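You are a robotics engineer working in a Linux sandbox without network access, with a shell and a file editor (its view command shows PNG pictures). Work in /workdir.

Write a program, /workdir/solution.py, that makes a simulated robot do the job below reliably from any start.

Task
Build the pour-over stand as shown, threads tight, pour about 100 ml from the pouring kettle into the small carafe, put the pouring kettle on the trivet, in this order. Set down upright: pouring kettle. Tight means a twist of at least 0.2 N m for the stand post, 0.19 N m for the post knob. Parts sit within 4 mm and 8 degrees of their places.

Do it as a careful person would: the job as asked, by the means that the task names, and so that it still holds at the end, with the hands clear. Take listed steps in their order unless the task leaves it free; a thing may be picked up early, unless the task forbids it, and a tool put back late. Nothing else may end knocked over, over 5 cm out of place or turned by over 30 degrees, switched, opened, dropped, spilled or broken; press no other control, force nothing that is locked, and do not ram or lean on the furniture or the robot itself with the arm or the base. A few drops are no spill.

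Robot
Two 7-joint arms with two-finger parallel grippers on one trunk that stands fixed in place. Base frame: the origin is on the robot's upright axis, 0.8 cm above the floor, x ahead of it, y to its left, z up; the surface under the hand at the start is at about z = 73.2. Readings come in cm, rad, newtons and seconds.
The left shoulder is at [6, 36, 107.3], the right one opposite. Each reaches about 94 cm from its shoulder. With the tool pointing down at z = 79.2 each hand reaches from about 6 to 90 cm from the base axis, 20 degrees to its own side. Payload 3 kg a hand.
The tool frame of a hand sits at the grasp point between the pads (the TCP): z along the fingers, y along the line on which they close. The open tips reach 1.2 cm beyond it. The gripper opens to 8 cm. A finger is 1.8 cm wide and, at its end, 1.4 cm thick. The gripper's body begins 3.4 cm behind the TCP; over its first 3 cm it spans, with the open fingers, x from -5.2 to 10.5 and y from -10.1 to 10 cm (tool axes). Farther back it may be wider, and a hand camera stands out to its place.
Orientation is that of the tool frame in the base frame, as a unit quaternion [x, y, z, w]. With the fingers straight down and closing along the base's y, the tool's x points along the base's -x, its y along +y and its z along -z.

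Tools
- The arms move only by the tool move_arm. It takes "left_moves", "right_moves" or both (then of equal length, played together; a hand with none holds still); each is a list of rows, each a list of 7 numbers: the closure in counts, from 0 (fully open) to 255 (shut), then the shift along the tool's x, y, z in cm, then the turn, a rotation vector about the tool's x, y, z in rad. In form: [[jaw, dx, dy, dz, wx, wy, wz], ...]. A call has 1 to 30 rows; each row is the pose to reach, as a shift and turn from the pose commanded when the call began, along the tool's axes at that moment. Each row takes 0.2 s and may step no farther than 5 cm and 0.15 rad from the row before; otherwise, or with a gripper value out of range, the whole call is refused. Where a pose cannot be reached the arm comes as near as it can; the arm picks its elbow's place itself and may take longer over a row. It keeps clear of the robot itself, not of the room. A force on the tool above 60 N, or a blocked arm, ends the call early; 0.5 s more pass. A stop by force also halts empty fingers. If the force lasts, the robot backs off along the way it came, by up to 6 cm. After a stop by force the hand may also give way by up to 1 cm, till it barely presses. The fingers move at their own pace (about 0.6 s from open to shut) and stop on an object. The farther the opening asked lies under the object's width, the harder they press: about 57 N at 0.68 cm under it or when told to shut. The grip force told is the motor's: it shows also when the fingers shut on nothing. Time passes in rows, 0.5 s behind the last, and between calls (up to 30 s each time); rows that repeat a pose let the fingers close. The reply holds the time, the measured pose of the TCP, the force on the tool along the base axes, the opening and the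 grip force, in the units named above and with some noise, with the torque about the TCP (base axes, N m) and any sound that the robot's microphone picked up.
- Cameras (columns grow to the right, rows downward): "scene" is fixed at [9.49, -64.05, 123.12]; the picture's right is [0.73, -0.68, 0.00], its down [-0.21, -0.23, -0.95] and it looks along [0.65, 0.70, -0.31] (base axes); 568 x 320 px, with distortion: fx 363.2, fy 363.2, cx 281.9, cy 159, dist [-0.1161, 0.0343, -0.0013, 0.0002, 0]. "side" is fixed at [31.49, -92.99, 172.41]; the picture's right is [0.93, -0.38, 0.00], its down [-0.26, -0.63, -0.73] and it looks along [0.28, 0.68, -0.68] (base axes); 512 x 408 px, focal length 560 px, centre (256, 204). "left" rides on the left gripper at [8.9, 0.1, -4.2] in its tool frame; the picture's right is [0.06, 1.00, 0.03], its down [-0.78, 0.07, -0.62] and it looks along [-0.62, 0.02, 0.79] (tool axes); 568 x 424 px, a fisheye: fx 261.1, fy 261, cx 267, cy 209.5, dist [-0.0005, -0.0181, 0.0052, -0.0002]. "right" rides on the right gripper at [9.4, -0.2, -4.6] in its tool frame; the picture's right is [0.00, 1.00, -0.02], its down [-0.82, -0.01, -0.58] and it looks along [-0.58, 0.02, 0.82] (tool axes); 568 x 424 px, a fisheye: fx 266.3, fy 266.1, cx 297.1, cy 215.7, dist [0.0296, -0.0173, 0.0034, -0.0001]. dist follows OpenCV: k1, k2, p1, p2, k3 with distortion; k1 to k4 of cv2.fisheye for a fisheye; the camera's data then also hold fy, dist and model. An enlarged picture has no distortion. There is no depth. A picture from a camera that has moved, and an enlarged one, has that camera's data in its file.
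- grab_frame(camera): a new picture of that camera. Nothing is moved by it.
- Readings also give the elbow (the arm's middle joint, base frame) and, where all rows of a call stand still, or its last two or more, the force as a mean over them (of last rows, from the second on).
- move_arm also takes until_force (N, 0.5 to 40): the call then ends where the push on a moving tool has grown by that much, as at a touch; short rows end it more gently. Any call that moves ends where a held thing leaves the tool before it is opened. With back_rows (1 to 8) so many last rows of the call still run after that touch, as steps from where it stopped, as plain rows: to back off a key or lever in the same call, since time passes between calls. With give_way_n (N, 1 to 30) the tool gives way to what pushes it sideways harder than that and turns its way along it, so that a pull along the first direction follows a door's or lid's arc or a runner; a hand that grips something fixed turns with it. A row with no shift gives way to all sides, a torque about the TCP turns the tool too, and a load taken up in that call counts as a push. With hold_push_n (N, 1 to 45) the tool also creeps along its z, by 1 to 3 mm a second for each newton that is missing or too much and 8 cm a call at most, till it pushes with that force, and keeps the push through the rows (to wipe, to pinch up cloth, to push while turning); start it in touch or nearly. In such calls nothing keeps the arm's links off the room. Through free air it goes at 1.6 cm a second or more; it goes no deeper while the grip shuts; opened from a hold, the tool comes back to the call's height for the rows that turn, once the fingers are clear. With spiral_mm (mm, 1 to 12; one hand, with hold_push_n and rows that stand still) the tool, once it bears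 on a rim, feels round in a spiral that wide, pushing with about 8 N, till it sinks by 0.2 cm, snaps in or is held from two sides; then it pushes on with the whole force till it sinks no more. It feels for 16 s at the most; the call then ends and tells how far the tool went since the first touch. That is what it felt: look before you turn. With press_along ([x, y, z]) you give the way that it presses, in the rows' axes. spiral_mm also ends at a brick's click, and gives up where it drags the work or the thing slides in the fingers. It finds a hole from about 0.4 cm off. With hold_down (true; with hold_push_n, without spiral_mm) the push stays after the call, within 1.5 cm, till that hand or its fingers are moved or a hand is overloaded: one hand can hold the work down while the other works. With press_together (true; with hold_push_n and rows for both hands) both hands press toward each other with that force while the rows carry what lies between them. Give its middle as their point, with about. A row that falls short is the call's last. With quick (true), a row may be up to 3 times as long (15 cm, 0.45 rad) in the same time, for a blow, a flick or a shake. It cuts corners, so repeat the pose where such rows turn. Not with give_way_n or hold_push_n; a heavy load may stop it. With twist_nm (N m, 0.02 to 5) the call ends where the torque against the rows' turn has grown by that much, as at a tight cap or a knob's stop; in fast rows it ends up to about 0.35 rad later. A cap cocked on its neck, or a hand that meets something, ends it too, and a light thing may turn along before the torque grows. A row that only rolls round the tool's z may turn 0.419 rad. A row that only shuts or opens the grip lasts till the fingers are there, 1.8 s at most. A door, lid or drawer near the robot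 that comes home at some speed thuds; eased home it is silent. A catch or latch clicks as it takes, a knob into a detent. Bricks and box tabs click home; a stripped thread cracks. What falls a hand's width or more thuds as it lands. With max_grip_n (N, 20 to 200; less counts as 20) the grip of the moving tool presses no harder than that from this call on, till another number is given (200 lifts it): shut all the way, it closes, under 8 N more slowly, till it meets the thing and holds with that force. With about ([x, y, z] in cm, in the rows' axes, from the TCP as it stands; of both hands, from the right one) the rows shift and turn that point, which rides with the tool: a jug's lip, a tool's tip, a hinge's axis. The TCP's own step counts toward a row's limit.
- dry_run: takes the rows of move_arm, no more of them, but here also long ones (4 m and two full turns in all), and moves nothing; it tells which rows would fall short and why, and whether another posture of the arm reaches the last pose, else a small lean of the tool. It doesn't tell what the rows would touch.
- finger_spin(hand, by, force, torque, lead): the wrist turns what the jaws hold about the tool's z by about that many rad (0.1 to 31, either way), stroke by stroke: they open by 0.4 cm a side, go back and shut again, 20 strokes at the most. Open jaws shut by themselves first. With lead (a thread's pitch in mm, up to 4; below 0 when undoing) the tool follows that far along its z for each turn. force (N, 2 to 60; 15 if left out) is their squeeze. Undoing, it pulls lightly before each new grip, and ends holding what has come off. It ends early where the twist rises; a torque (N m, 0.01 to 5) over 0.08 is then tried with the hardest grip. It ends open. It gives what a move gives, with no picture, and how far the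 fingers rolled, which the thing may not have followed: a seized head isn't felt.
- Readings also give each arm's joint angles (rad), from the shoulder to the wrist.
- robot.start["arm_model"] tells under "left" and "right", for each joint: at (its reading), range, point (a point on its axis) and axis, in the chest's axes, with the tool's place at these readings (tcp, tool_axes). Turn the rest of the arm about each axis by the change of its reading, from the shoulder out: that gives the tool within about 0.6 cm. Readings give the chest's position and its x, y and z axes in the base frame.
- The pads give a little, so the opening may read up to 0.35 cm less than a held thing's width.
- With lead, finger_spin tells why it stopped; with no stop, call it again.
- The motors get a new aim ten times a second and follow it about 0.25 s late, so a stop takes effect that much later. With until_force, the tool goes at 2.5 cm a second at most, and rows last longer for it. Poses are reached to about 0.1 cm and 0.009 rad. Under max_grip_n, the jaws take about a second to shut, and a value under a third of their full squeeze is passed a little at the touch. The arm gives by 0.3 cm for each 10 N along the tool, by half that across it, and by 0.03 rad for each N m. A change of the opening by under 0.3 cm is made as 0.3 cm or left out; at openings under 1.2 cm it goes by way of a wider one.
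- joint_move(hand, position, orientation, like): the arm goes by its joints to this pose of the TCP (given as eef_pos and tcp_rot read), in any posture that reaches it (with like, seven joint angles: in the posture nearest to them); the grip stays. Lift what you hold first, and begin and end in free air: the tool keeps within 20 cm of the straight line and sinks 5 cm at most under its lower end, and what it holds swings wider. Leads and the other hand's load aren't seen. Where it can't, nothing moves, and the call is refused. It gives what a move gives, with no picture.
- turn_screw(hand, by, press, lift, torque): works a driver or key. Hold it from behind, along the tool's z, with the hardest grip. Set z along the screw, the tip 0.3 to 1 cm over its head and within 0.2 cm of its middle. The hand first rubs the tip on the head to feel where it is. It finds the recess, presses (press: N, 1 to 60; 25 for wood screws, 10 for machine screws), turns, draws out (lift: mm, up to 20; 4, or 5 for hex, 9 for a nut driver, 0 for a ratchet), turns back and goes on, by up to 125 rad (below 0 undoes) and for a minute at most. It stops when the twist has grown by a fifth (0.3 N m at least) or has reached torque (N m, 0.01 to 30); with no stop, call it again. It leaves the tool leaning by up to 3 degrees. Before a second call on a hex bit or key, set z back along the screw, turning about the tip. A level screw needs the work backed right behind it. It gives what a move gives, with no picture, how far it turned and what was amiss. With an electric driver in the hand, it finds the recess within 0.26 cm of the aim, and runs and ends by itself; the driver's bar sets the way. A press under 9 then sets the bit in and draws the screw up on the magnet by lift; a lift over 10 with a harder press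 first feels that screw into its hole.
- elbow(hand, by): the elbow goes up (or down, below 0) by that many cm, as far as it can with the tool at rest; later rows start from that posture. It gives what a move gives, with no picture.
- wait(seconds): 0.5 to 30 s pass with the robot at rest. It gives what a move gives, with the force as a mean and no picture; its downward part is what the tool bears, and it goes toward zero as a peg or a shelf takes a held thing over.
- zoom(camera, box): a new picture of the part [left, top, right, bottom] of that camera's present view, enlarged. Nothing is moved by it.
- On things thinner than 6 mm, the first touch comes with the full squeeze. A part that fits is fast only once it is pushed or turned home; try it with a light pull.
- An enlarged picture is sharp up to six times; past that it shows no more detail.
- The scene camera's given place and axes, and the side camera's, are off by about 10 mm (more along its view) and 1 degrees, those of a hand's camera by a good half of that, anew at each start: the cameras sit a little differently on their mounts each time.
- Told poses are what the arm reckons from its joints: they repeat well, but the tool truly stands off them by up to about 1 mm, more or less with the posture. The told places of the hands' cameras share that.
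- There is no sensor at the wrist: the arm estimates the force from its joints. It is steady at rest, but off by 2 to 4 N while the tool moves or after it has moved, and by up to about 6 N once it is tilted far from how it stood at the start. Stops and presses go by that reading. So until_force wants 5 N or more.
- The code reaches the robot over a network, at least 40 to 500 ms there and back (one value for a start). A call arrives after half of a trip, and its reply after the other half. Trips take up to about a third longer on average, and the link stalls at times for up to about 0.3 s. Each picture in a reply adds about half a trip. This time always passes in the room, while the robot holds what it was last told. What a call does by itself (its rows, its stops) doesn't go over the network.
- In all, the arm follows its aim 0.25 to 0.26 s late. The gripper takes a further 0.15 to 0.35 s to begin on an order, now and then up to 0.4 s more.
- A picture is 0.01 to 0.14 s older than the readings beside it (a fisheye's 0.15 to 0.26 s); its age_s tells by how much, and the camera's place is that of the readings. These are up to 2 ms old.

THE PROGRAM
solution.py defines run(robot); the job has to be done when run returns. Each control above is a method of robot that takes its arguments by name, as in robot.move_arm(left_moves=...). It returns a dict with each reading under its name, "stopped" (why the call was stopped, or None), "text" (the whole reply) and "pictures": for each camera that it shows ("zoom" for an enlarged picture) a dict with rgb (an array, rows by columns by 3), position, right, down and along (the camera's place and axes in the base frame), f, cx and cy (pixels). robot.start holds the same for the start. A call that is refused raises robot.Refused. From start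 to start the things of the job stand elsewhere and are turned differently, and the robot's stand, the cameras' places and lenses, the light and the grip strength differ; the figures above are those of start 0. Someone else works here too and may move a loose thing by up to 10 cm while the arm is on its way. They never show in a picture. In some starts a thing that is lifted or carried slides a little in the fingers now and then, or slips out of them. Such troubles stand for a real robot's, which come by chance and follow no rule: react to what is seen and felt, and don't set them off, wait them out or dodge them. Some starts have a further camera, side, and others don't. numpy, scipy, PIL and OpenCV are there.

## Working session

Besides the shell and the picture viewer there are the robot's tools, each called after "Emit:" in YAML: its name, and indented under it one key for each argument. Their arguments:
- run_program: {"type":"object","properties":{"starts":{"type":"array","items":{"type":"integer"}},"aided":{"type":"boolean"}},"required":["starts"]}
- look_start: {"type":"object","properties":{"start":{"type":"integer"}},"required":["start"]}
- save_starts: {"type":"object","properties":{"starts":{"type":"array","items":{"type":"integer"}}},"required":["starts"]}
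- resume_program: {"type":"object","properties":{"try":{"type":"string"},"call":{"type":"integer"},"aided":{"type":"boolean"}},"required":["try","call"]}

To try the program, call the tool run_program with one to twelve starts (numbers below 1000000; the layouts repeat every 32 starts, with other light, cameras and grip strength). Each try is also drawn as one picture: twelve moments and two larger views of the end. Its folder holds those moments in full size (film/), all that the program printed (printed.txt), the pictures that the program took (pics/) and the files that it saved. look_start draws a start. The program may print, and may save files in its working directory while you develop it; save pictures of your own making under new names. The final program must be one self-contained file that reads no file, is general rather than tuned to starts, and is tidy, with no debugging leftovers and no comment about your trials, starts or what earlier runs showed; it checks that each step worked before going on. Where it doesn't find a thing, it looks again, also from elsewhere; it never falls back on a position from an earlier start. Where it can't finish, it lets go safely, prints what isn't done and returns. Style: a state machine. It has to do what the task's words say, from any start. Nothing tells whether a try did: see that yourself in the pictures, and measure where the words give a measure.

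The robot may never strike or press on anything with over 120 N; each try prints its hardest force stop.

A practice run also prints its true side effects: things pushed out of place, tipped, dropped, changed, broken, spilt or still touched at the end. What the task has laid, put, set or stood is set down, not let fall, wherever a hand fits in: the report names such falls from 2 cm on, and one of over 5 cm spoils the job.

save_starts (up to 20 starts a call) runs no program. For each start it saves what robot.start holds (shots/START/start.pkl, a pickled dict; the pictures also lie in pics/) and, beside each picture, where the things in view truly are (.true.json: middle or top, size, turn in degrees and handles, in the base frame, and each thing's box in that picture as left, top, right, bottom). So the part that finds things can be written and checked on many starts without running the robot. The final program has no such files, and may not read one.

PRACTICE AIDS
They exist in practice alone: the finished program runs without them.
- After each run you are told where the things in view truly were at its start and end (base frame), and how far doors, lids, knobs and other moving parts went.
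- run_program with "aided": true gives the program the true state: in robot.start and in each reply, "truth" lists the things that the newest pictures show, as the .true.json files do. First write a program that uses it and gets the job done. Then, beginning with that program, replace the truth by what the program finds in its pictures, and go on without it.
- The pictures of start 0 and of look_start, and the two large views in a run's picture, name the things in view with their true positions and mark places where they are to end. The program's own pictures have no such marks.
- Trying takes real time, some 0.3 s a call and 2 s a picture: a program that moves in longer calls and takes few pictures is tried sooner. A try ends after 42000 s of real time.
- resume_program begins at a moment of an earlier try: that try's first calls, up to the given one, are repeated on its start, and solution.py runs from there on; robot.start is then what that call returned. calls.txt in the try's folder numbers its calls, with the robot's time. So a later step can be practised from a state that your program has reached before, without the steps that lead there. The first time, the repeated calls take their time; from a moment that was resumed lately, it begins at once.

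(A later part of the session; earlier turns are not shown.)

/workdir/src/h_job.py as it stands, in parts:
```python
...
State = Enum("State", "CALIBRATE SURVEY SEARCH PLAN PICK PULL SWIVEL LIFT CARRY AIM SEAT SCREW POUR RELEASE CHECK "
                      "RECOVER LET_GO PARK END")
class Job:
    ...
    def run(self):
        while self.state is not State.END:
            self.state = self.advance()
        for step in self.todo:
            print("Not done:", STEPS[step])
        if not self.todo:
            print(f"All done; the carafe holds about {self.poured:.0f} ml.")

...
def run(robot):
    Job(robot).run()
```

```bash
cd /workdir; cat src/z_dev.py; cat tmp/exp_c.py; cat tmp/exp_w.py
```

```text
# dev only: recorder, log and resume
import pickle, time, sys, os, traceback
np.set_printoptions(suppress=True, precision=2, linewidth=200)
TN = {'cork pad':'cork pad','carafe':'small carafe','brass arm':'brass arm','dripper':'cone dripper','post':'stand post','knob':'post knob','kettle':'pouring kettle','trivet':'trivet','base':'stand base'}
class D: log = None; rec = None; job = None; truth = {}; calls = 0; pic = -1; t = 0
def truth_error(name, at):
    t = D.truth.get(TN.get(name))
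    return None if t is None else apply(at, D.job.scene.shapes[name].middle) - t['centre']
def dev(tag, **k):
    if D.log is None: return
    pickle.dump(('dev', tag, dict(k), D.pic), D.rec)
    if 'at' in k: k['err'] = truth_error(k['name'], k.pop('at'))
    print('   ', tag, 'p%d' % D.pic, *[f'{n}={np.round(v, 2) if isinstance(v, (float, np.ndarray, list)) else v}'.replace('name=', '') for n, v in k.items() if v is not None], file=D.log, flush=True)
class Recorder:
    def __init__(s, robot): s.robot, s.start, s.Refused = robot, robot.start, robot.Refused
    def __getattr__(s, name):
        def call(**k):
            try: r = getattr(s.robot, name)(**k)
            except s.Refused as e: print('    REFUSED', name, e, file=D.log, flush=True); raise
            D.calls += 1; t0 = D.t; D.t = r.get('time_s', D.t); q = {a: b for a, b in r.items() if a != 'pictures'}
            for c, p in (r.get('pictures') or {}).items():
                D.pic += 1; D.truth = {t['name']: t for t in r.get('truth') or [] if 'centre' in t}
                h = D.job.hands[k['camera'] == 'right']; j = D.job
                pickle.dump(('pic', dict(p, rgb=cv2.imencode('.png', p['rgb'])[1]), dict(side=h.side, gap=h.gap, told=h.camera.told, mount=h.camera.mount, state=j.state.name, step=j.todo[:1], poses=dict(j.scene.poses), built=list(j.scene.built), held=j.hand.held, hold=j.hand.hold, tool=j.hand.tool, truth=D.truth), D.pic), D.rec)
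            pickle.dump(('call', name, k, q), D.rec); D.rec.flush()
            odd = {a: b for a, b in q.items() if 'out of reach' in a or 'stops so far' in a or 'sound' in a or 'heard' in a or a == 'fingers rolled'}
            if name == 'joint_move':
                e = abs(np.array(r[k['hand'] + '_joint angles']) - k['like']).max()
                if e > 0.25: odd['posture off'] = round(e, 2)
            if odd or (r.get('stopped') and 'as much as was asked' not in r['stopped'] and 'torque grew' not in r['stopped']): print('    !', name, k.get('by', ''), (r.get('stopped') or '')[:130], odd, file=D.log, flush=True)
            return r
        return call
def snapshot(job):
    return dict(job={k: v for k, v in vars(job).items() if k not in ('robot', 'scene', 'hands', 'planner', 'finger_pictures', 'hand', 'shunned', 'empty', 'state', 'advance')}, state=job.state.name, hand=job.hands.index(job.hand),
                scene={k: v for k, v in vars(job.scene).items() if k != 'shapes'}, hands=[({k: v for k, v in vars(h).items() if k not in ('robot', 'chain', 'camera', 'reply', 'other')}, h.camera.mount, None) for h in job.hands])
def restore(job, s):
    vars(job).update(s['job']); vars(job.scene).update(s['scene']); job.state = State[s['state']]; job.hand = job.hands[s['hand']]
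    for h, (v, m, c) in zip(job.hands, s['hands']): vars(h).update(v); h.camera.mount = m
def records(run):
    with open(f'/workdir/runs/{run}/rec.pkl', 'rb') as f:
        while True:
            try: yield pickle.load(f)
            except Exception: return
def run(robot):
    D.log, D.rec = open('log.txt', 'w'), open('rec.pkl', 'wb'); rb = Recorder(robot); snap = None; D.t = robot.start['time_s']
    if D.t > 0:
        for r in [r for run in OPT['resume'].split(',') for r in records(run) if r[0] in ('start', 'snap')]:
            if r[0] == 'start': rb.start = r[1]
            if r[0] == 'snap' and r[1] <= D.t + 0.05 and (snap is None or r[1] > snap[1]): snap = r
    pickle.dump(('start', rb.start), D.rec)
    job = D.job = Job(rb)
    if snap: restore(job, snap[2]); D.calls = snap[3]; [h.note(robot.start) for h in job.hands]
    advance = job.advance
    def traced():
        pickle.dump(('snap', D.t, snapshot(job), D.calls), D.rec)
        D.bad = getattr(D, 'bad', 0) + (job.state is State.RECOVER)
        if D.bad > int(OPT.get('bad', 5)) or D.t > 2600 or OPT.get('until', '').replace('-', ' ') in (job.state.name, *job.todo[:1]): job.todo = []; return State.END
        print(job.state.name, job.todo[:1], job.hand.side, 'via' * (job.stops is not None), 'call', D.calls, 't', D.t, 'cpu %.0f' % time.process_time(), 'cost %.1f' % getattr(job.planner, 'last_cost', 0), file=D.log, flush=True)
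        n = job.troubles; s = advance()
        return s
    job.advance = traced
    class Tee:
        def write(s, t): out.write(t); D.log.write(t)
        def flush(s): out.flush(); D.log.flush()
    out, sys.stdout = sys.stdout, Tee()
    if 'exp' in OPT: exec(open('/workdir/tmp/' + OPT['exp']).read(), globals()); job.run = lambda: exp(job)
    try: job.run(); print('poured %.0f' % job.poured, 'cpu %.0f' % time.process_time())
    except Exception: print(traceback.format_exc()[-900:])
    finally: sys.stdout = out; D.log.close(); D.rec.close()
def exp(job):
    job.todo=['carafe']; job.name='carafe'; job.hand=job.hands[1]; job.state=State.CHECK; job.troubles=2; job.doubts=0; job.stops=None
    Job.run(job)
def exp(job):
    del job.run
    s = [r for r in records('083_start324') if r[0] == 'snap' and r[3] == 116][0]
    restore(job, s[2]); [h.note(job.robot.robot.start) for h in job.hands]
    for h in job.hands: h.way_out = None
    job.scene.poses['dripper'][:2, 3] = 56.8, -28.8
    job.lost, job.state = ['post', 'knob'], State.SEARCH
    job.run()
```

```bash
cd /workdir; cat src/h_job.py
```

```text
from g_planner import *


# ---------------------------------------------------------------- the job

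WANTED_ML, ML_PER_RAD = 100.0, 660.0
AROUND = np.r_[np.eye(3), -np.eye(3)]
TIGHT_NM, SNUG_NM = 0.25, 0.38
MOST_TROUBLES, MOST_ERRANDS = 7, 16
STEPS = {"cork pad": "lay the cork pad in the base", "carafe": "stand the carafe on the pad",
         "post": "screw the post onto the base", "brass arm": "put the brass arm on the post",
         "knob": "screw the knob onto the post", "dripper": "set the dripper in the ring",
         "water": "pour 100 ml into the carafe", "kettle": "put the kettle on the trivet"}


State = Enum("State", "CALIBRATE SURVEY SEARCH PLAN PICK PULL SWIVEL LIFT CARRY AIM SEAT SCREW POUR RELEASE CHECK "
                      "RECOVER LET_GO PARK END")


class Job:
    """The state machine. Each state has a method of its name, which does its work and gives the next state."""

    def __init__(self, robot):
        self.robot, self.scene = robot, Scene()
        self.hands = [Hand(robot, "left"), Hand(robot, "right")]
        self.hands[1].other, self.hands[0].other = self.hands
        self.planner = Planner(self.scene, self.hands)
        self.state, self.todo, self.lost = State.CALIBRATE, list(STEPS), []
        self.troubles = self.errands = self.misses = self.doubts = self.screwed = self.vain_searches = 0
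        self.name, self.hand, self.width = self.todo[0], self.hands[0], 8.0
        self.grasp = self.posture = self.stops = self.goal = self.origin = self.taken_at = None
        self.finger_pictures, self.empty, self.tilt, self.poured = [], None, SAFE_TILT, 0.0

    def run(self):
        while self.state is not State.END:
            self.state = self.advance()
        for step in self.todo:
            print("Not done:", STEPS[step])
        if not self.todo:
            print(f"All done; the carafe holds about {self.poured:.0f} ml.")

    def advance(self):
        try:
            return getattr(self, self.state.name.lower())()
        except (Trouble, self.robot.Refused) as trouble:
            print(f"Trouble in {self.state.name}: {trouble}")
            self.troubles += 1
            self.lost += [name for name in getattr(trouble, "lost", ()) if name not in self.lost]
            if self.state in (State.LET_GO, State.PARK):
                return State(self.state.value + 1)
            return State.RECOVER if self.troubles <= MOST_TROUBLES else State.LET_GO

    @property
    def part(self):
        return PARTS.get(self.name, STUD)

    @property
    def opening(self):
        return min(self.width + self.part.play, 8)

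    @property
    def to_go(self):
        """About how far the thread has yet to be turned."""
        return 2 * np.pi * self.part.thread / THREAD_LEAD - self.screwed

    @property
    def helper(self):
        return self.hand.other

    # ------------------------------------------------------------ states

    def calibrate(self):
        """Finds how the cameras sit on the hands, and the base, the table and the leaflet from above."""
        self.finger_pictures, pictures = [], []
        for hand in self.hands:
            if self.troubles:
                hand.glide([pose(6 * heading(2.4 * self.troubles)) @ hand.tool], 0.5)
            own = []
            for opening, sides in ((2, [0]), (8, [-5.3, 5.3])):
                hand.grip(opening)
                hand.stay(2)
                for y in sides:
                    own.append(hand.look(apply(hand.tool, [(1, y - 3.5, -3.6), (1, y + 3.5, -3.6), (1, y, 2.2)])))
            rough_mount(own)
            calibrate(own)
            self.finger_pictures += own
            pictures.append(hand.look())
        self.scene.find_room(pictures, 0.9 - 0.04 * self.troubles)
        self.troubles = 0
        return State.SURVEY

    def survey(self):
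        """Looks at both sides of the base from two places each, and finds every thing of the job."""
        scene, pictures = self.scene, []
        for hand in self.hands:
            left = scene.poses["room"][:3, 1]
            target, eyes = place(scene.poses["base"]) + left * 14 * hand.outward, []
            self.make_way(hand)
            for _ in range(2):
                self.face(hand, target, [48], [58, 72], eyes, scene.poses)
                pictures += [hand.look(apply(pose(target) @ all_round(8), [30, 0, 3])), hand.look(self.outline("base"))]
                eyes.append(pictures[-1].eye)
        scene.poses["base"] = scene.roughly("base", scene.poses["base"] @ all_round(2), pictures[1::2], 0.8)
        for _ in range(2):
            base = max(scene.poses["base"] @ all_round(2),
                       key=lambda at: scene.likeness("base", at, pictures[1::2], ()) or 0)
            scene.poses["base"] = calibrate(self.finger_pictures, scene.shapes["base"], base, pictures[1::2])
        scene.refit_room(pictures[::2])
        self.lost = scene.search(LOOSE, pictures[::2], place(scene.poses["base"]), 44)
        scene.note_clutter(pictures[::2])
        return State.SEARCH

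    def search(self):
        """Looks for the first lost thing from more and more places, and for others that it may have pushed away."""
        scene, pictures = self.scene, []
        if not self.lost:
            return State.PLAN
        name, free = self.lost[0], [hand for hand in self.hands if not hand.held]
        side = (-1) ** ((name in LOOSE[:2]) + self.vain_searches)
        for look in range(6):
            target = place(scene.poses["base"]) + scene.poses["room"][:3, 1] * 18 * side
            if name in scene.poses and look < 4:
                target = apply(scene.poses[name], scene.shapes[name].middle)
            hand = min(free, key=lambda hand: norm(hand.chain.points[0] - target))
            self.make_way(hand)
            hand.grip(8)
            eyes = [picture.eye for picture in pictures]
            self.face(hand, target, [40, 52], [45, 60, 75], eyes, scene.poses)
            pictures.append(hand.look(target + AROUND * norm(place(hand.tool) - target) * (0.55 + 0.03 * look)))
            if look:
                doubted = self.lost + (scene.moved(pictures[-3:]) if look > 1 else [])
                names = [each for each in ["base", *LOOSE] if each in doubted]
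                least = max(1.19 - 0.04 * (look + self.vain_searches), 0.9)
                missing = scene.search(names, pictures[-3:], target, 20 + 5 * look, least)
                self.lost = [each for each in self.lost if each in missing]
            if name not in self.lost:
                self.vain_searches = 0
                return State.SEARCH
        self.vain_searches += 1
        raise Trouble(f"the {name} was not found")

    def plan(self):
        if not self.todo:
            return State.PARK
        if self.hand.held:
            self.measure_hold()
            return State.CARRY
        self.name = "kettle" if self.todo[0] == "water" else self.todo[0]
        may_be_done = not self.part.thread and self.todo[0] != "water" and self.doubts < 2
        if self.name in self.scene.built or (may_be_done and self.scene.is_seated(self.name)):
            return State.CHECK
        self.errands, self.doubts = self.errands + 1, 0
        if self.errands > MOST_ERRANDS:
            raise Trouble(f"moving things about does not bring the {self.name} to its place")
        errand = self.planner.next_errand(self.name, self.todo[0] == "water")
        self.name, self.hand, self.grasp, self.width, self.posture, self.stops = errand[1:]
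        return State.PICK

    def pick(self):
        hand, name, part, scene = self.hand, self.name, self.part, self.scene
        self.make_way(hand)
        hand.grip(self.opening)
        self.travel(hand, [self.posture], back=BACK_OFF)
        self.check_surroundings(hand)
        hand.way_out = hand.tool
        for distances in ([BACK_OFF - 1.5, 3.5], [0.0]):
            self.measure(hand, name)
            tool = scene.poses[name] @ self.grasp
            way = tool @ shift(z=np.negative(distances))
            if hand.follow(way, 0.12, until_force=8) and apart(hand.tool, way[-1])[0] > 0.3:
                raise Trouble(f"the hand met something on its way to the {name}", name)
        if part.thread and scene.is_seated(name):
            return State.SCREW
        if self.width == ASTRIDE:
            return State.SWIVEL
        hand.grip(0, part.grip)
        if self.dropped():
            raise Trouble(f"the fingers missed the {name}", name)
        if name == "base":
            return State.PULL
        astray, self.origin = place(inverse(hand.tool) @ tool), scene.poses.pop(name)
        hand.held, hand.hold = name, shift(y=-astray[1]) @ inverse(hand.tool) @ self.origin
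        return State.LIFT

    def pull(self):
        """Slides the base by its stud to where the arms reach better."""
        hand, poses = self.hand, self.scene.poses
        hold = inverse(hand.tool) @ poses["base"]
        hand.follow([self.stops[0] @ inverse(hold)], 0.06, until_force=15)
        poses["base"] = frame([*place(hand.tool @ hold)[:2], self.scene.table], UP, (hand.tool @ hold)[:3, 0])
        hand.way_out = hand.tool @ shift(z=-BACK_OFF)
        self.measure(hand, "base")
        return State.RELEASE

    def swivel(self):
        """Swings the lying post round between the closing fingers, so that it can be taken."""
        for opening in (5.5, 3.5, 0):
            self.hand.grip(opening, 20)
        self.scene.poses["post"], self.lost = self.stops[0], ["post"]
        return State.RELEASE

    def lift(self):
        """Raises the thing a little, and sets it back for another grasp if it sags in the fingers."""
        hand, name, self.taken_at = self.hand, self.name, self.hand.tool
        hand.way_out = shift(z=2 if name == "kettle" else LIFT) @ hand.tool
        self.withdraw(hand)
        if self.measure_hold() > (0.2 if self.part.round else 0.07) and (name == "kettle" or self.troubles < 3):
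            self.set_back()
            raise Trouble(f"the {name} sags in the fingers")
        return State.CARRY

    def carry(self):
        hand, name, pour = self.hand, self.name, self.todo[0] == "water" and self.stops is None
        self.make_way(hand)
        goals = self.planner.goals(name, pour) if self.stops is None else self.stops
        grasp, way = inverse(hand.hold), None
        if name == "kettle":
            at, just_lifted = self.pose_of(name), apart(hand.tool, self.taken_at)[0] < LIFT
            _, _, goal, way = self.planner.level_ways(hand, hand.q[None], at[None], grasp[None], goals, pour)
            if way is None and (pour or just_lifted):
                if just_lifted:
                    self.set_back()
                raise Trouble("no way was found to carry the kettle")
        if way is not None:
            hand.glide(way, 0.4)
            self.goal = goals[goal]
        else:
            cost, postures = self.planner.handle(hand, name, goals, grasp[None], self.stops is None, leeway=0.45)
            tool = self.travel(hand, self.planner.ranked(hand, cost, postures),
                               up=rise_over(name) if self.stops is None else LIFT)
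            self.goal = goals[np.argmin(np.sum(apart(goals, tool @ hand.hold), 0))]
        return State.POUR if pour else State.AIM

    def aim(self):
        """Brings the held thing to just over its place, by sight."""
        hand, name, part, scene = self.hand, self.name, self.part, self.scene
        if self.measure_hold() > 0.12:
            raise Trouble(f"the {name} has turned in the fingers")
        self.check_surroundings(hand)
        if self.stops is None:
            marks = {"trivet": ["trivet"], "post": ["base", "post"], "brass arm": ["base", "brass arm"]}
            on_parent = inverse(scene.poses[part.parent]) @ self.goal
            self.measure(hand, *marks.get(part.parent, ["base"]))
            self.goal = scene.poses[part.parent] @ on_parent
        if name == "post":
            self.goal = pose(heading(2.4 * self.misses) * 0.11 * np.sqrt(self.misses)) @ self.goal
        hand.way_out = hand.tool
        for height in (1.3, 1.1, 0.9):
            hand.glide([shift(z=part.entry + height) @ self.goal @ inverse(hand.hold)], 0.1)
            if self.measure_hold() > 0.12:
                raise Trouble(f"the {name} has turned in the fingers")
            dev("aim", miss=self.off_goal()[:2])  # DEV
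            if norm(self.off_goal()[:2]) < (0.06 if self.stops is None and name != "kettle" else 0.25):
                break
        return State.SEAT

    def seat(self):
        """Lowers the held thing till it bears, and feels for the hole if it stays high."""
        hand, name, part = self.hand, self.name, self.part
        into_hole, halfway = self.stops is None and name != "kettle", min(0.45 * part.entry, 0.5)
        for _ in range(1 if into_hole else 2):
            if self.off_goal()[2] > 0.35:
                hand.follow([shift(z=-0.7 - self.off_goal()[2]) @ hand.tool], 0.035, until_force=6)
        if self.dropped() or abs(self.off_goal()[2]) > halfway:
            self.measure_hold()
        high = self.off_goal()[2]
        dev("seat", high=high)  # DEV
        if into_hole and high > max(halfway, 0.15):
            felt = hand.press_down(8, 3, spiral_mm=4)
            # the feeling has tilted or dragged the stand
            if part.thread and norm(aside := self.off_goal() * [1, 1, 0]) > 0.5:
                hand.follow([pose(-aside) @ hand.tool], 0.035)
            high = self.off_goal()[2] - 0.15 * ("sank" in (felt or ""))
            dev("spiral", high=high, found=felt)  # DEV
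        highest = halfway + (0.1 if part.thread else 0.15 + 0.1 * self.misses) if into_hole else 1.2
        if self.dropped() or not -0.6 < high < highest:
            self.misses += into_hole
            if into_hole and part.thread:
                hand.follow([hand.tool @ turn(z=-0.5)], 0.5)  # frees a thread that may have caught
            raise Trouble(f"the {name} did not come to rest in its place")
        if into_hole and name == "dripper":
            self.centre_ring()
        self.scene.poses[name], self.screwed = self.goal, 0.0
        return State.SCREW if into_hole and part.thread else State.RELEASE

    def screw(self):
        """Screws the post or the knob tight. For the knob, the other hand bars the brass arm from turning along."""
        hand, helper, name, scene = self.hand, self.helper, self.name, self.scene
        spot = place(self.pose_of(name)) + UP * self.part.grasps[0, 2, 3]
        on_axis = frame(spot, -UP, hand.tool[:3, 0])
        hand.held, hand.way_out, self.lost = None, on_axis @ shift(z=-BACK_OFF), ["base", name]
        far, angle = apart(hand.tool, on_axis)
        dev("axis", far=far, angle=angle)  # DEV
        if far > 0.2 or angle > 0.035:
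            hand.grip(self.opening)
            for height in (1.0, 0.0):
                hand.glide([shift(z=height) @ on_axis], 0.1)
        self.measure(hand, "base")
        if name == "knob":
            helper.grip(0, 20)
< truncated lines 301-378 >
...        hand.stay(10)
            wet, volumes, merit = water_levels((helper.look(view), carafe), self.empty)
            merit *= (volumes > 12) * (0.4 + 0.6 * ramp(abs(volumes - expected), 60, 25))
            self.poured = volumes[merit.argmax()] if merit.max() > 0.2 else expected * wet
            dev("pour", tilt=np.degrees(self.tilt), poured=self.poured, ml=volumes[merit.argmax()], wet=wet, merit=merit.max())  # DEV
            # the water runs on for a while after each step
            looks = (looks + 1) % 4 if 0 < self.poured < WANTED_ML + 18 else 0
            step = np.clip(0.85 * (WANTED_ML + 1 - self.poured) / ML_PER_RAD, 0.007, 0.04)
        self.tip(0.0)
        hand.way_out = None
        return self.step_done()

    def recover(self):
        """Gets both hands into free air, and notes a thing that has left the fingers."""
        hand, scene = self.hand, self.scene
        if not scene.poses:
            return State.CALIBRATE
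        if hand.held and self.dropped():
            hand.stay(4)
            if hand.gap > 0.6:  # it has slid till the fingers caught another part of it
                hand.hold = inverse(hand.tool) @ shift(z=-2) @ hand.tool @ hand.hold
                self.put_down()
            fall = self.over_table()
            scene.poses[hand.held] = shift(z=-fall) @ self.pose_of(hand.held)
            self.lost, hand.held = list(dict.fromkeys([hand.held, *self.lost])), None
            if fall < BACK_OFF and hand.way_out is None:
                hand.way_out = hand.tool @ shift(z=2 - BACK_OFF)
        if not hand.held:
            hand.grip(self.opening)
        elif self.troubles % 3 == 0:
            self.stops = self.resting_places()
        if self.posture is not None and self.troubles > bool(self.lost) + 2 * bool(hand.held):
            self.planner.shunned.append((hand, self.posture))
        for each in (self.helper, hand):
            self.withdraw(each)
        hemmed_in = hand.tool[2, 3] < scene.table + 20 and self.planner.hand_room(hand.tool[None], hand.gap)[0] < 1
        if hemmed_in and self.troubles > 1:
            hand.follow([shift(z=6) @ hand.tool], 0.1, until_force=8)
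        return State.SEARCH if len(scene.poses) > 3 else State.SURVEY

    def let_go(self):
        """Gives up, and puts a held thing down, unless it would fall."""
        with suppress(Trouble, self.robot.Refused):
            self.recover()
        if self.hand.held:
            self.put_down()
            if abs(self.over_table()) > BASE_TOP + 0.5:
                raise Trouble(f"the {self.name} stays in the hand, for want of a safe place")
            self.scene.poses[self.name] = self.pose_of(self.name)
            self.release()
        return State.PARK

    def park(self):
        for hand in (self.hand, self.helper) if self.scene.poses else ():
            self.make_way(hand)
        return State.END

    # ------------------------------------------------------------ what the states share

    def step_done(self):
        self.todo.pop(0)
        self.troubles = self.errands = self.misses = self.doubts = self.screwed = 0
        self.planner.shunned, self.stops = [], None
        return State.PLAN

    def resting_places(self):
        """Where the held thing may be put down: on the bare table, or where it lay."""
        depths = (32, 6) if self.hand.held == "kettle" else (32,)  # at the edge, the hand may hang lower than the foot
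        places = np.concatenate([self.scene.free_places(self.hand.held, depth) for depth in depths]).reshape(-1, 4, 4)
        lay_loose = self.origin[2, 3] < self.scene.table + 0.5 or abs(self.origin[2, 2]) < 0.5
        return np.concatenate([places, [self.origin]]) if lay_loose or not len(places) else places

    def set_back(self):
        """Lowers what has just been lifted to where it stood, so that it can be taken in another way."""
        hand, name = self.hand, self.name
        hand.follow([self.taken_at], 0.1, until_force=14)
        self.scene.poses[name], hand.held, hand.way_out = self.origin, None, self.taken_at @ shift(z=-BACK_OFF)
        self.planner.shunned.append((hand, self.posture))
        self.lost.append(name)

    def put_down(self):
        """Lowers the held thing till it bears: where it was taken, on a free place, or else on what is under it."""
        hand, self.stops = self.hand, self.resting_places()
        if norm((place(self.pose_of(hand.held)) - place(self.origin))[:2]) > 1:
            with suppress(Trouble, self.robot.Refused):
                self.withdraw(hand)
                self.carry()
        hand.follow([shift(z=self.scene.table - 4 - self.pose_of(hand.held)[2, 3]) @ hand.tool], 0.05, until_force=6)
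        hand.way_out = hand.tool @ shift(z=-BACK_OFF)

    def travel(self, hand, postures, back=0.0, up=0.0):
        """Takes the hand to the first of the postures to which there is a free way, but that far back and up.
        Gives the tool's pose in that posture."""
        for posture in postures:
            tool = hand.chain.tool_at(posture)
            route = self.planner.route(hand, hand.chain.led(posture, shift(z=up) @ tool @ shift(z=-back)))
            if route is not None:
                for start, goal in zip(route, route[1:]):
                    hand.swing(start, goal)
                hand.stay(1)
                return tool
        raise Trouble(f"no free way was found for the {hand.side} arm")

    def face(self, hand, *view):
        self.travel(hand, self.planner.ranked(hand, *self.planner.viewpoints(hand, *view)))

    def withdraw(self, hand):
        if hand.way_out is not None:
            way_out, hand.way_out = hand.way_out, None
            hand.glide([way_out if hand.held else frame(place(way_out), way_out[:3, 2], hand.tool[:3, 0])], 0.2)

    def make_way(self, hand):
        """Parks the other arm at its side, unless it holds something."""
        other = hand.other
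        posture = np.array([0.55 * other.outward * other.chain.axes[0, 2], -0.5, 0, 1.8, 0, 1.7,
                            np.clip(other.q[6], -2, 0.5)])
        if not other.held and abs(other.q - posture).max() > 0.25:
            self.travel(other, [posture])

    def stroke(self, length, torque, push, yaw):
        """Turns what the fingers hold clockwise, with a push that keeps the base at its yaw.
        It is tight if it withstands the torque four times running, or if it drags the pressed base round,
        which takes more than a tight twist. That is judged only with the base in sight."""
        hand, scene = self.hand, self.scene
        for angle, step, twist in [(length, min(length / 7, 0.16), min(torque, 0.32)),
                                   (0.2, 0.03, torque), (0.13, 0.02, torque), (0.13, 0.02, torque)]:
            wound = hand.wound()
            withstood = "torque" in (hand.roll(angle, step, hold_push_n=push, twist_nm=twist) or "")
            self.screwed += max(hand.wound() - wound, 0)
            if self.over_brass_arm():
                return False
            self.measure(hand, "base")
            telling = self.to_go < STROKE and (withstood or angle < 0.3)
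            dragged = wrap(yaw - yaw_of(scene.poses["base"])) > (0.06 if telling else 0.14)
            dev("twist", withstood=withstood, drag=np.degrees(wrap(yaw - yaw_of(scene.poses["base"]))), to_go=self.to_go)  # DEV
            if dragged or not withstood:
                return dragged
        return True

    def over_brass_arm(self):
        """Whether the brass arm is between the base and the camera of the hand that turns the knob."""
        return self.name == "knob" and abs(wrap(yaw_of(self.hand.tool) - yaw_of(self.scene.poses["base"]))) < 0.55

    def square_arm(self):
        """Brings the ring to right over the carafe: onward by the tight knob, or back by the other hand's nudge."""
        scene, covers, seat = self.scene, self.covers("brass arm"), self.scene.seat("brass arm")
        freedom = (0.15, 0.15, 0.1, 0.005, 0.01, 0.1)
        for _ in range(3):
            pictures = [hand.look(self.outline("brass arm")) for hand in self.hands]
            poses = [fit(scene.shapes["brass arm"], at, pictures, freedom, covers, at, (0.4, 0.2, 0.1))
                     for at in seat @ turn(z=np.arange(-0.12, 0.05, 0.04))]
            merit = [scene.likeness("brass arm", at, pictures, covers) or 0 for at in poses]
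            yaw = yaw_of(inverse(seat) @ poses[np.argmax(merit)])
            dev("square", yaw=np.degrees(yaw), like=max(merit))  # DEV
            if abs(yaw) < 0.015 or max(merit) < 0.7:
                return
            if yaw > 0:
                self.hand.roll(yaw + 0.01, 0.01)
            else:
                nudge = seat @ turn(z=min(-yaw, 0.06)) @ inverse(seat)
                self.helper.follow([nudge @ self.helper.tool], 0.05, until_force=12)

    def centre_ring(self):
        """Draws the ring back over the carafe by the dripper in it, if it has been pushed the loosening way."""
        base = self.scene.poses["base"]
        aside = (inverse(base) @ self.pose_of("dripper"))[1, 3]
        dev("ring", aside=aside)  # DEV
        if aside > 0.25:
            self.hand.follow([pose(-aside * base[:3, 1]) @ self.hand.tool], 0.035, until_force=8)

    def tip(self, tilt, leeway=0.0):
        """Turns the kettle about the tip of its spout to this tilt, unless it is within the leeway of it."""
        hand = self.hand
        now = -np.arcsin((hand.tool @ hand.hold)[2, 0])
        if abs(tilt - now) > leeway:
            tilts = np.linspace(now, tilt, int(abs(tilt - now) / 0.1) + 2)[1:]
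            hand.glide([self.planner.pouring(yaw_of(self.goal), each) @ inverse(hand.hold) for each in tilts], 0.2)

    def pose_of(self, name):
        return self.hand.tool @ self.hand.hold if name == self.hand.held else self.scene.poses[name]

    def outline(self, *names):
        """Points round these things, for a picture to take in."""
        points = np.concatenate([apply(self.pose_of(name), self.scene.shapes[name].hull) for name in names])
        return (points + 1.2 * AROUND[:, None]).reshape(-1, 3)

    def covers(self, name):
        """What may hide a thing."""
        held = self.hand.held
        load = [] if held in (None, name) else [(self.scene.shapes[held], self.pose_of(held))]
        return self.scene.solids(name) + load

    def measure(self, hand, *names, picture=None):
        """Sets the poses of resting things by a picture from close by."""
        scene, picture = self.scene, picture or hand.look(self.outline(*names))
        for name in names:
            covers, hull = self.covers(name), apply(scene.poses[name], scene.shapes[name].hull)
            if name == "base" and in_sight(picture, hull, covers).mean() < 0.2:
                continue
            poses = [scene.refit(name, scene.poses[name], [picture], covers, wide + (0.8, 0.4, 0.2, 0.12))
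                     for wide in ((), (2, 1.2))]
            near, far = (scene.likeness(name, at, [picture], covers) for at in poses)
            if near is not None:
                at, likeness = (poses[1], far) if far and far > max(near + 0.08, 1) else (poses[0], near)
                dev("measure", name=name, at=at, by=place(at) - place(scene.poses[name]), like=likeness, wide=likeness != near or None)  # DEV
                if likeness < (0.9 if name in ("base", "post", "brass arm") else 0.7) - 0.04 * self.troubles:
                    raise Trouble(f"the {name} is not where it was", "base" if name in scene.built else name)
                scene.move(name, at)

    def shows_seated(self, picture):
        """Whether the picture shows the thing in its place. What has been screwed tight is known to be there."""
        scene, name = self.scene, self.name
        self.measure(self.hand, "trivet" if name == "kettle" else "base", picture=picture)
        freedom = {"brass arm": (0.1, 0.1, 0.03, 0.05, 0.05, 0.2), "carafe": (1, 1, 0.2, 0.1, 0.1, 0),
                   "kettle": (1, 1, 0.05, 0.01, 0.01, 0.2)}.get(name, (1, 1, 0.05, 0.01, 0.01, 0))
        at = fit(scene.shapes[name], scene.poses[name], [picture], freedom, self.covers(name), scene.poses[name])
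        scene.poses[name], likeness = at, scene.likeness(name, at, [picture], self.covers(name)) or 0
        dev("check", name=name, at=at, off=place(at) - place(scene.seat(name)), rot=np.degrees(rotvec(inverse(scene.seat(name)) @ at)), like=likeness)  # DEV
        if name == "knob": dev("armyaw", rot=np.degrees(rotvec(inverse(scene.seat("brass arm")) @ fit(scene.shapes["brass arm"], scene.seat("brass arm"), [picture], (0.3, 0.3, 0.05, 0.01, 0.01, 0.2), self.covers("brass arm")))))  # DEV
        return self.part.thread > 0 or (likeness >= 0.8 and scene.is_seated(name))

    def check_surroundings(self, hand):
        """Makes sure that the loose things in view of either hand still stand where they were seen."""
        load = [(self.scene.shapes[hand.held], self.pose_of(hand.held))] if hand.held else []
        for each in (hand, hand.other)[:max(3 - self.troubles, 0)]:
            doubted = self.scene.moved([each.look()], load)
            if moved := [name for name in doubted if name in self.scene.moved([each.look(self.outline(name))], load)]:
                raise Trouble(f"the {moved[0]} has been moved", *moved)

    def dropped(self):
        return abs(self.hand.gap - self.width) > 0.35

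    def over_table(self):
        """How high the held thing's lowest point is."""
        held = self.hand.held
        return apply(self.pose_of(held), self.scene.shapes[held].hull)[:, 2].min() - self.scene.table

    def off_goal(self):
        return place(self.hand.tool @ self.hand.hold) - place(self.goal)

    def measure_hold(self, leeway=0.0):
        """Sees how the thing sits in the fingers and notes a change beyond the leeway. Gives how far it has turned."""
        hand, name, scene = self.hand, self.name, self.scene
        if self.dropped():
            raise Trouble(f"the {name} has left the fingers")
        picture = hand.look(self.outline(name))
        fits = [scene.refit_held(name, hand.hold, picture)]
        while fits[-1][0] < (1.65 if name == "carafe" else 1.15) and len(fits) < 4:
            fits.append(scene.refit_held(name, fits[-1][1], picture))
        if fits[0][0] < 1.0:
            fits.append(scene.refit_held(name, hand.hold, hand.look(), True))
        likeness, hold = next(each for each in fits if each[0] > max(other[0] for other in fits) - 0.05)
        change = hold @ inverse(hand.hold)  # DEV
        dev("hold", name=name, at=hand.tool @ hold, by=place(change), rot=np.degrees(rotvec(change)), like=likeness)  # DEV
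        if likeness < 0.7 - 0.1 * self.troubles:
            raise Trouble(f"the {name} is not seen in the fingers")
        angle, hull = apart(hand.hold, hold)[1], scene.shapes[name].hull
        if norm(apply(hold, hull) - apply(hand.hold, hull)).max() > leeway:
            hand.hold = hold
        return angle


def run(robot):
    Job(robot).run()
```

```bash
cd /workdir; cat > tmp/exp_c.py <<'E'
def exp(job):
    del job.run
    job.todo=['carafe']; job.name='carafe'; job.hand=job.hands[1]; job.state=State.CHECK; job.troubles=2; job.doubts=0; job.stops=None
    job.run()
E
sed -n 298,380p src/h_job.py; tail -3 solution.py; grep -n "^OPT" solution.py
```

```text
        self.measure(hand, "base")
        if name == "knob":
            helper.grip(0, 20)
            tool = self.travel(helper, self.planner.ranked(helper, *self.planner.backstops(helper)), back=BACK_OFF)
            helper.way_out, on_base = helper.tool, inverse(scene.poses["base"]) @ tool
        vain, tight, yaw = 0, False, yaw_of(scene.poses["base"])
        while not tight:
            if vain > 8:
                raise Trouble(f"the {name} does not get tight")
            if name == "knob" and apart(helper.tool, scene.poses["base"] @ on_base)[0] > 0.12:
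                helper.glide([scene.poses["base"] @ on_base], 0.12)
            hand.grip(0)
            if self.dropped():
                raise Trouble(f"the fingers missed the {name}")
            torque, push = np.interp(vain, [2, 6], [SNUG_NM, TIGHT_NM]), np.interp(vain, [2, 6], [16, 8])
            to_go, top = self.to_go, hand.tool[2, 3]
            # a tight post may take the base along
            most = max(to_go - 2.1, 0.22) if name == "post" and to_go > 0.3 else STROKE
            yaw = yaw_of(scene.poses["base"]) if to_go > 2 else yaw
            tight = self.stroke(np.clip(STROKE - hand.wound(), 0.1, min(most, STROKE)), torque, push, yaw)
            turned = to_go - self.to_go
            dev("stroke", turned=turned, dz=top - hand.tool[2, 3], off=place(hand.tool) - spot, force=hand.reading("force"), gap=hand.gap)  # DEV
            vain = vain + (most > 1.2) if turned < 1.2 or self.to_go < -2 * STROKE else 0
            spot[2] -= np.clip(top - hand.tool[2, 3], 0, turned * THREAD_LEAD / (2 * np.pi))
            if norm((axis := place(scene.seat(name))[:2]) - spot[:2]) > 0.35:
                spot[:2] = axis
            if tight and name == "knob":
                self.square_arm()
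            hand.grip(self.width + 2)
            regrip = 1.2 if self.over_brass_arm() and hand.wound() < 2.1 else -hand.wound()
            hand.roll(0 if tight else regrip, 0.4, 0.08 * push)  # the push has left the arm's aim below the hand
            hand.glide([frame(spot, -UP, hand.tool[:3, 0])], 0.2)
        dev("screw", to_go=self.to_go, vain=vain)  # DEV
        self.lost = []
        return State.RELEASE

    def release(self):
        hand = self.hand
        hand.grip(self.opening)
        hand.held, hand.way_out = None, hand.tool @ shift(z=-BACK_OFF)
        if self.stops is None:
            self.scene.add_to_stand(self.name)
        self.withdraw(self.helper)
        self.withdraw(hand)
        return State.CHECK if self.stops is None else State.SEARCH

    def check(self):
        """Sees that the thing sits in its place. Glass shows its lean only across the view, so it gets two looks."""
        scene, name, hand = self.scene, self.name, self.hand
        middle, eyes = apply(scene.poses[name], scene.shapes[name].middle), []
        for _ in range(2 if name == "carafe" else 1):
            if self.troubles or eyes:
                self.face(hand, middle, [28, 36], [45, 60], eyes, scene.built + [name])
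            picture = hand.look(self.outline(name, self.part.parent))
            if not self.shows_seated(picture):
                scene.built, self.doubts = [other for other in scene.built if other != name], self.doubts + 1
                raise Trouble(f"the {name} is not in its place", name)
            eyes = [middle + UP + unit((picture.eye - middle) * [side, side, 0]) for side in (1, -1)]
        scene.add_to_stand(name)
        return self.step_done()

    def pour(self):
        """Tips the kettle bit by bit over the dripper while the other hand's camera watches the level in the carafe."""
        hand, helper, scene = self.hand, self.helper, self.scene
        helper.grip(8)
        self.travel(helper, self.planner.ranked(helper, *self.planner.level_views(helper, yaw_of(self.goal))))
        base = scene.poses["base"]
        self.measure(helper, "base")
        view, carafe = self.outline("cork pad", "carafe"), scene.poses["carafe"]
        if apart(base, scene.poses["base"])[0] < 1:
            scene.move("base", base)  # so low a view tells the distance too poorly to aim the spout by
        self.empty = self.empty or (helper.look(view), carafe)
        hand.way_out, step, looks = hand.tool, 0.0, 0
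        while looks or self.poured < WANTED_ML - 4:
            if not looks:
                self.tilt, expected = self.tilt + step, self.poured + step * ML_PER_RAD
            if self.tilt > MOST_TILT + 0.1:
                raise Trouble("the kettle gives too little water")
            self.measure_hold(0.3)
            self.tip(self.tilt, 0.01 * bool(looks))
            hand.stay(10)
            wet, volumes, merit = water_levels((helper.look(view), carafe), self.empty)
            merit *= (volumes > 12) * (0.4 + 0.6 * ramp(abs(volumes - expected), 60, 25))
    try: job.run(); print('poured %.0f' % job.poured, 'cpu %.0f' % time.process_time())
    except Exception: print(traceback.format_exc()[-900:])
    finally: sys.stdout = out; D.log.close(); D.rec.close()
2284:OPT={'bad': '9', 'resume': '094_start418', 'exp': 'exp_c.py'}
```

Emit:
resume_program:
  try: "093_start418"
  call: 213
  aided: true

```text
start 418: the program ran to its end; ended at 472 s after 46 calls; force stops 0; side effects: none; picture: runs/096_start418/film.png
truly, at the start (base frame, cm): cork pad middle [81.1, 22.1, 75.1], turned 99.0 degrees; small carafe middle [71.6, 21.5, 80.6], turned -105.0 degrees; brass arm middle [60.2, 0.7, 75.4], turned -90.0 degrees; cone dripper middle [81.3, 12.2, 78.0], turned 119.0 degrees; stand post middle [61.9, 26.5, 75.8], turned 69.0 degrees; post knob middle [58.4, 12.8, 75.4], turned -38.0 degrees; pouring kettle middle [81.5, -25.2, 79.5], turned 174.0 degrees; trivet top [61.4, -20.0, 75.1], turned -160.0 degrees; trivet middle [61.4, -20.0, 74.8], turned -70.0 degrees; stand base middle [71.9, -4.9, 75.9], turned -94.0 degrees
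truly, at the end (base frame, cm): cork pad middle [71.7, -8.0, 76.5], turned -14.0 degrees; small carafe middle [71.5, -8.0, 83.1], turned -172.0 degrees; brass arm middle [60.2, 0.7, 75.4], turned -90.0 degrees; cone dripper middle [67.3, -32.7, 78.0], turned 59.0 degrees; stand post middle [61.9, 26.5, 75.8], turned 69.0 degrees; post knob middle [58.4, 12.8, 75.4], turned -38.0 degrees; pouring kettle middle [81.5, -25.2, 79.5], turned 174.0 degrees; trivet top [61.4, -20.0, 75.1], turned -160.0 degrees
truly, parts that move: sample box inner wall turns from 90 (shut) to 0 (open) degrees: -0 at the start, -0 to -0 on the way, -0 at the end; sample box wall top turns from 90 (shut) to 0 (open) degrees: -0 at the start, -0 to -0 on the way, -0 at the end; sample box front wall turns from 90 (shut) to 0 (open) degrees: -0 at the start, -0 to -0 on the way, -0 at the end
Trouble in CHECK: the carafe is not in its place
All done; the carafe holds about 0 ml.
poured 0 cpu 11
```

```bash
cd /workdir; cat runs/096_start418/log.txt
```

```text
CHECK ['carafe'] right  call 146 t 400.5 cpu 1 cost 0.0
    measure p0 base by=[-0.04  0.07  0.  ] like=1.46 err=[-0.03  0.16 -0.02]
    check p0 carafe off=[0.01 0.   0.01] rot=[ 0.4   0.07 -0.  ] like=1.5 err=[-0.38  0.02 -0.28]
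    measure p1 base by=[-0.   -0.02  0.  ] like=1.44 err=[-0.04  0.14 -0.02]
    check p1 carafe off=[ 0.36 -0.12  0.01] rot=[ 2.63 -0.29 -0.02] like=1.56 err=[-0.28 -0.07 -0.28]
Trouble in CHECK: the carafe is not in its place
RECOVER ['carafe'] right  call 152 t 407.9 cpu 2 cost 0.8
SEARCH ['carafe'] right  call 153 t 409.4 cpu 2 cost 0.8
    search p3 carafe merit=[1.93 1.84 0.46]
SEARCH ['carafe'] right  call 161 t 419.1 cpu 5 cost 0.8
PLAN ['carafe'] right  call 161 t 419.1 cpu 5 cost 0.8
PICK ['carafe'] right  call 161 t 419.1 cpu 7 cost 1.6
    measure p4 carafe by=[-0.04  0.03  0.  ] like=1.82 err=[-0.11  0.12  0.07]
    measure p5 carafe by=[0.01 0.01 0.  ] like=1.81 err=[-0.1   0.13  0.07]
LIFT ['carafe'] right  call 169 t 437.7 cpu 8 cost 1.6
    hold p6 carafe by=[ 0.01 -0.    0.05] rot=[ 0.02 -0.9  -0.01] like=1.95 err=[-0.07  0.07 -0.04]
CARRY ['carafe'] right  call 171 t 440.3 cpu 8 cost 1.6
AIM ['carafe'] right  call 173 t 443.3 cpu 8 cost 0.8
    hold p7 carafe by=[0.03 0.   0.  ] rot=[-0.04 -0.09 -0.01] like=1.91 err=[ 0.01  0.19 -0.07]
    measure p8 base by=[ 0.04 -0.06 -0.  ] like=1.48 err=[ 0.01  0.08 -0.02]
    hold p9 carafe by=[ 0.02 -0.   -0.01] rot=[ 0.04 -0.08 -0.01] like=1.94 err=[-0.07  0.15  0.  ]
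    aim p9 miss=[-0.07 -0.13]
    hold p10 carafe by=[ 0.02 -0.   -0.01] rot=[ 0.02 -0.11 -0.01] like=1.92 err=[-0.07  0.14  0.01]
    aim p10 miss=[0.15 0.01]
    hold p11 carafe by=[ 0.01 -0.   -0.01] rot=[ 0.02  0.07 -0.02] like=1.9 err=[-0.09  0.14  0.09]
    aim p11 miss=[-0.12  0.03]
SEAT ['carafe'] right  call 181 t 451.7 cpu 10 cost 0.8
    seat p11 high=0.18
RELEASE ['carafe'] right  call 182 t 455.9 cpu 10 cost 0.8
CHECK ['carafe'] right  call 184 t 461.0 cpu 10 cost 0.8
    measure p12 base by=[-0.06  0.09  0.  ] like=1.48 err=[-0.05  0.16 -0.02]
    check p12 carafe off=[-0.1   0.06  0.09] rot=[ 0.64 -0.17 -0.  ] like=1.86 err=[-0.03  0.1  -0.09]
    measure p13 base by=[ 0.02 -0.   -0.  ] like=1.41 err=[-0.03  0.16 -0.02]
    check p13 carafe off=[-0.14  0.11  0.18] rot=[0.47 0.63 0.  ] like=1.86 err=[-0.05  0.06 -0.01]
PLAN [] right  call 190 t 467.9 cpu 11 cost 0.8
PARK [] right  call 190 t 467.9 cpu 11 cost 0.8
All done; the carafe holds about 0 ml.
poured 0 cpu 11
```

```bash
cd /workdir; cat src/c_things.py | sed -n 55,114p
```

```text
        "knob": Shape((lathe([(0, 0), (1.39, 0), (1.39, 1.35), (1.18, 1.72), (0.6, 1.86), (0, 1.9)], sides=32), BLACK),
                      fine=0.1),
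        "dripper": Shape((lathe([(0, 0), (2.2, 0), (2.2, FLANGE), (2.9, FLANGE), (2.9, 2.5), (2.35, 2.5), (2.45, 2.85),
                                 (4.68, 6.92), (4.5, 7.05)], sides=64), GREEN),
                         (lathe([(4.5, 7.05), (2.1, 2.9), (0.7, 0.6)], sides=64), WHITE)),
        "kettle": Shape((lathe([(0, 0), (4.1, 0), (4.22, 0.9), (3.3, 9.8)], sides=64), WHITE),
                        (lathe([(3.3, 9.8), (3.35, 10.1)] + KETTLE_INSIDE, sides=64), PLAIN),
                        (lathe([(0, 0), (1.02, 0), (1.02, 6.25), (0, 6.25)], HANDLE, 24), WOOD),
                        (tube([(-7.6, 8.4, 0.38), (-7.2, 8.85, 0.38), (-6.7, 9.05, 0.38), (-3.6, 8.7, 0.38)]), BLACK),
                        (tube(SPOUT), WHITE)),
    }


def pinches(point, tilts, depth=0.0, rise=0.0):
    """Tool poses that close along y on a point, leaning from straight down by these degrees, either way round."""
    tilts = np.radians(tilts)
    poses = shift(z=rise * abs(np.sin(tilts))) @ pose(point) @ turn(y=np.pi - tilts) @ shift(z=-depth)
    return np.concatenate([poses, poses @ turn(z=np.pi)])


@dataclass
class Part:
    """Where a thing goes and how it is held: pinches for each width, of which the very first is the best."""
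    parent: str
    seat: np.ndarray
    entry: float
    play: float
    holds: dict
    thread: float = 0.0
    grip: float = 200.0
    round: bool = True

    def __post_init__(self):
        self.grasps = np.concatenate([grasps for group in self.holds.values() for grasps in group])
        self.widths = np.repeat(list(self.holds), [sum(map(len, group)) for group in self.holds.values()])
        self.openings = np.minimum(self.widths + self.play, 8)
        self.for_seat = np.arange(len(self.grasps)) < (1 if self.thread else np.sum(self.widths == self.widths[0]))


PARTS = {
    "cork pad": Part("base", shift(RECESS_X, 0, RECESS_FLOOR), entry=0.4, play=1.7, grip=40, holds={
        5.85: [pinches(UP, [0, 15, 30, 45], 0.85, 0.5)]}),
    "carafe": Part("cork pad", shift(z=PAD_FLOOR), entry=0.5, play=2.0, grip=40, holds={
        5.28: [pinches(12.15 * UP, [0, 15]), pinches(11.95 * UP, [30, 50, 70], 0.2)]}),
    "post": Part("base", shift(STUD_X, 0, BASE_TOP), entry=0.6, play=1.5, thread=0.6, holds={
        2.1: [pinches(14.9 * UP, [0])[:1]]
        + [pinches(z * UP, [45, 60, 75, 90, 110, 130], 0.2 + z / 30) for z in (3, 6.5, 10, 13.5)]}),
    "brass arm": Part("post", shift(z=POST_SHOULDER), entry=3.1, play=1.65, round=False, holds={
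        2.55: [turn(z=a) @ pinches(2.4 * UP, [0, -13, 13, -26, 26], 0.1, 0.6) for a in (1.57, 1.17, 1.97, 0)]}),
    "knob": Part("post", shift(z=POST_SHOULDER + HUB_TOP), entry=0.3, play=1.75, thread=0.8, holds={
        2.65: [pinches(0.75 * UP, [0, 15, 30, 45], 0.75, 0.7)]}),
    "dripper": Part("brass arm", shift(SPAN, 0, -1.3), entry=2.3, play=2.0, grip=40, holds={
        0.5: [shift(0, 3.95, 5.85) @ turn(x=-0.49) @ pinches(0 * UP, [0, -20, 20, -40, 40], 0, 0.3)]}),
    "kettle": Part("trivet", shift(z=TRIVET_TOP), entry=1.0, play=1.9, round=False, holds={
        2.0: [HANDLE @ turn(z=side * a) @ pinches(4.9 * UP, tilts, 0.3)
              for a, tilts in ((1.2, [50, 70]), (1.02, [37, 60]), (0.8, [20]), (0.3, [10, 50])) for side in (1, -1)],
        6.85: [turn(z=a) @ pinches(9.0 * UP, [0, -20, 20]) for a in (0, -0.8, 0.8)]}),
}
STUD = Part("base", np.eye(4), entry=0, play=2.0, holds={
    0.9: [shift(STUD_X) @ all_round(24) @ grasp for grasp in pinches(3.45 * UP, [0, 13, -13], 0, 0.6)[:3]]})
```

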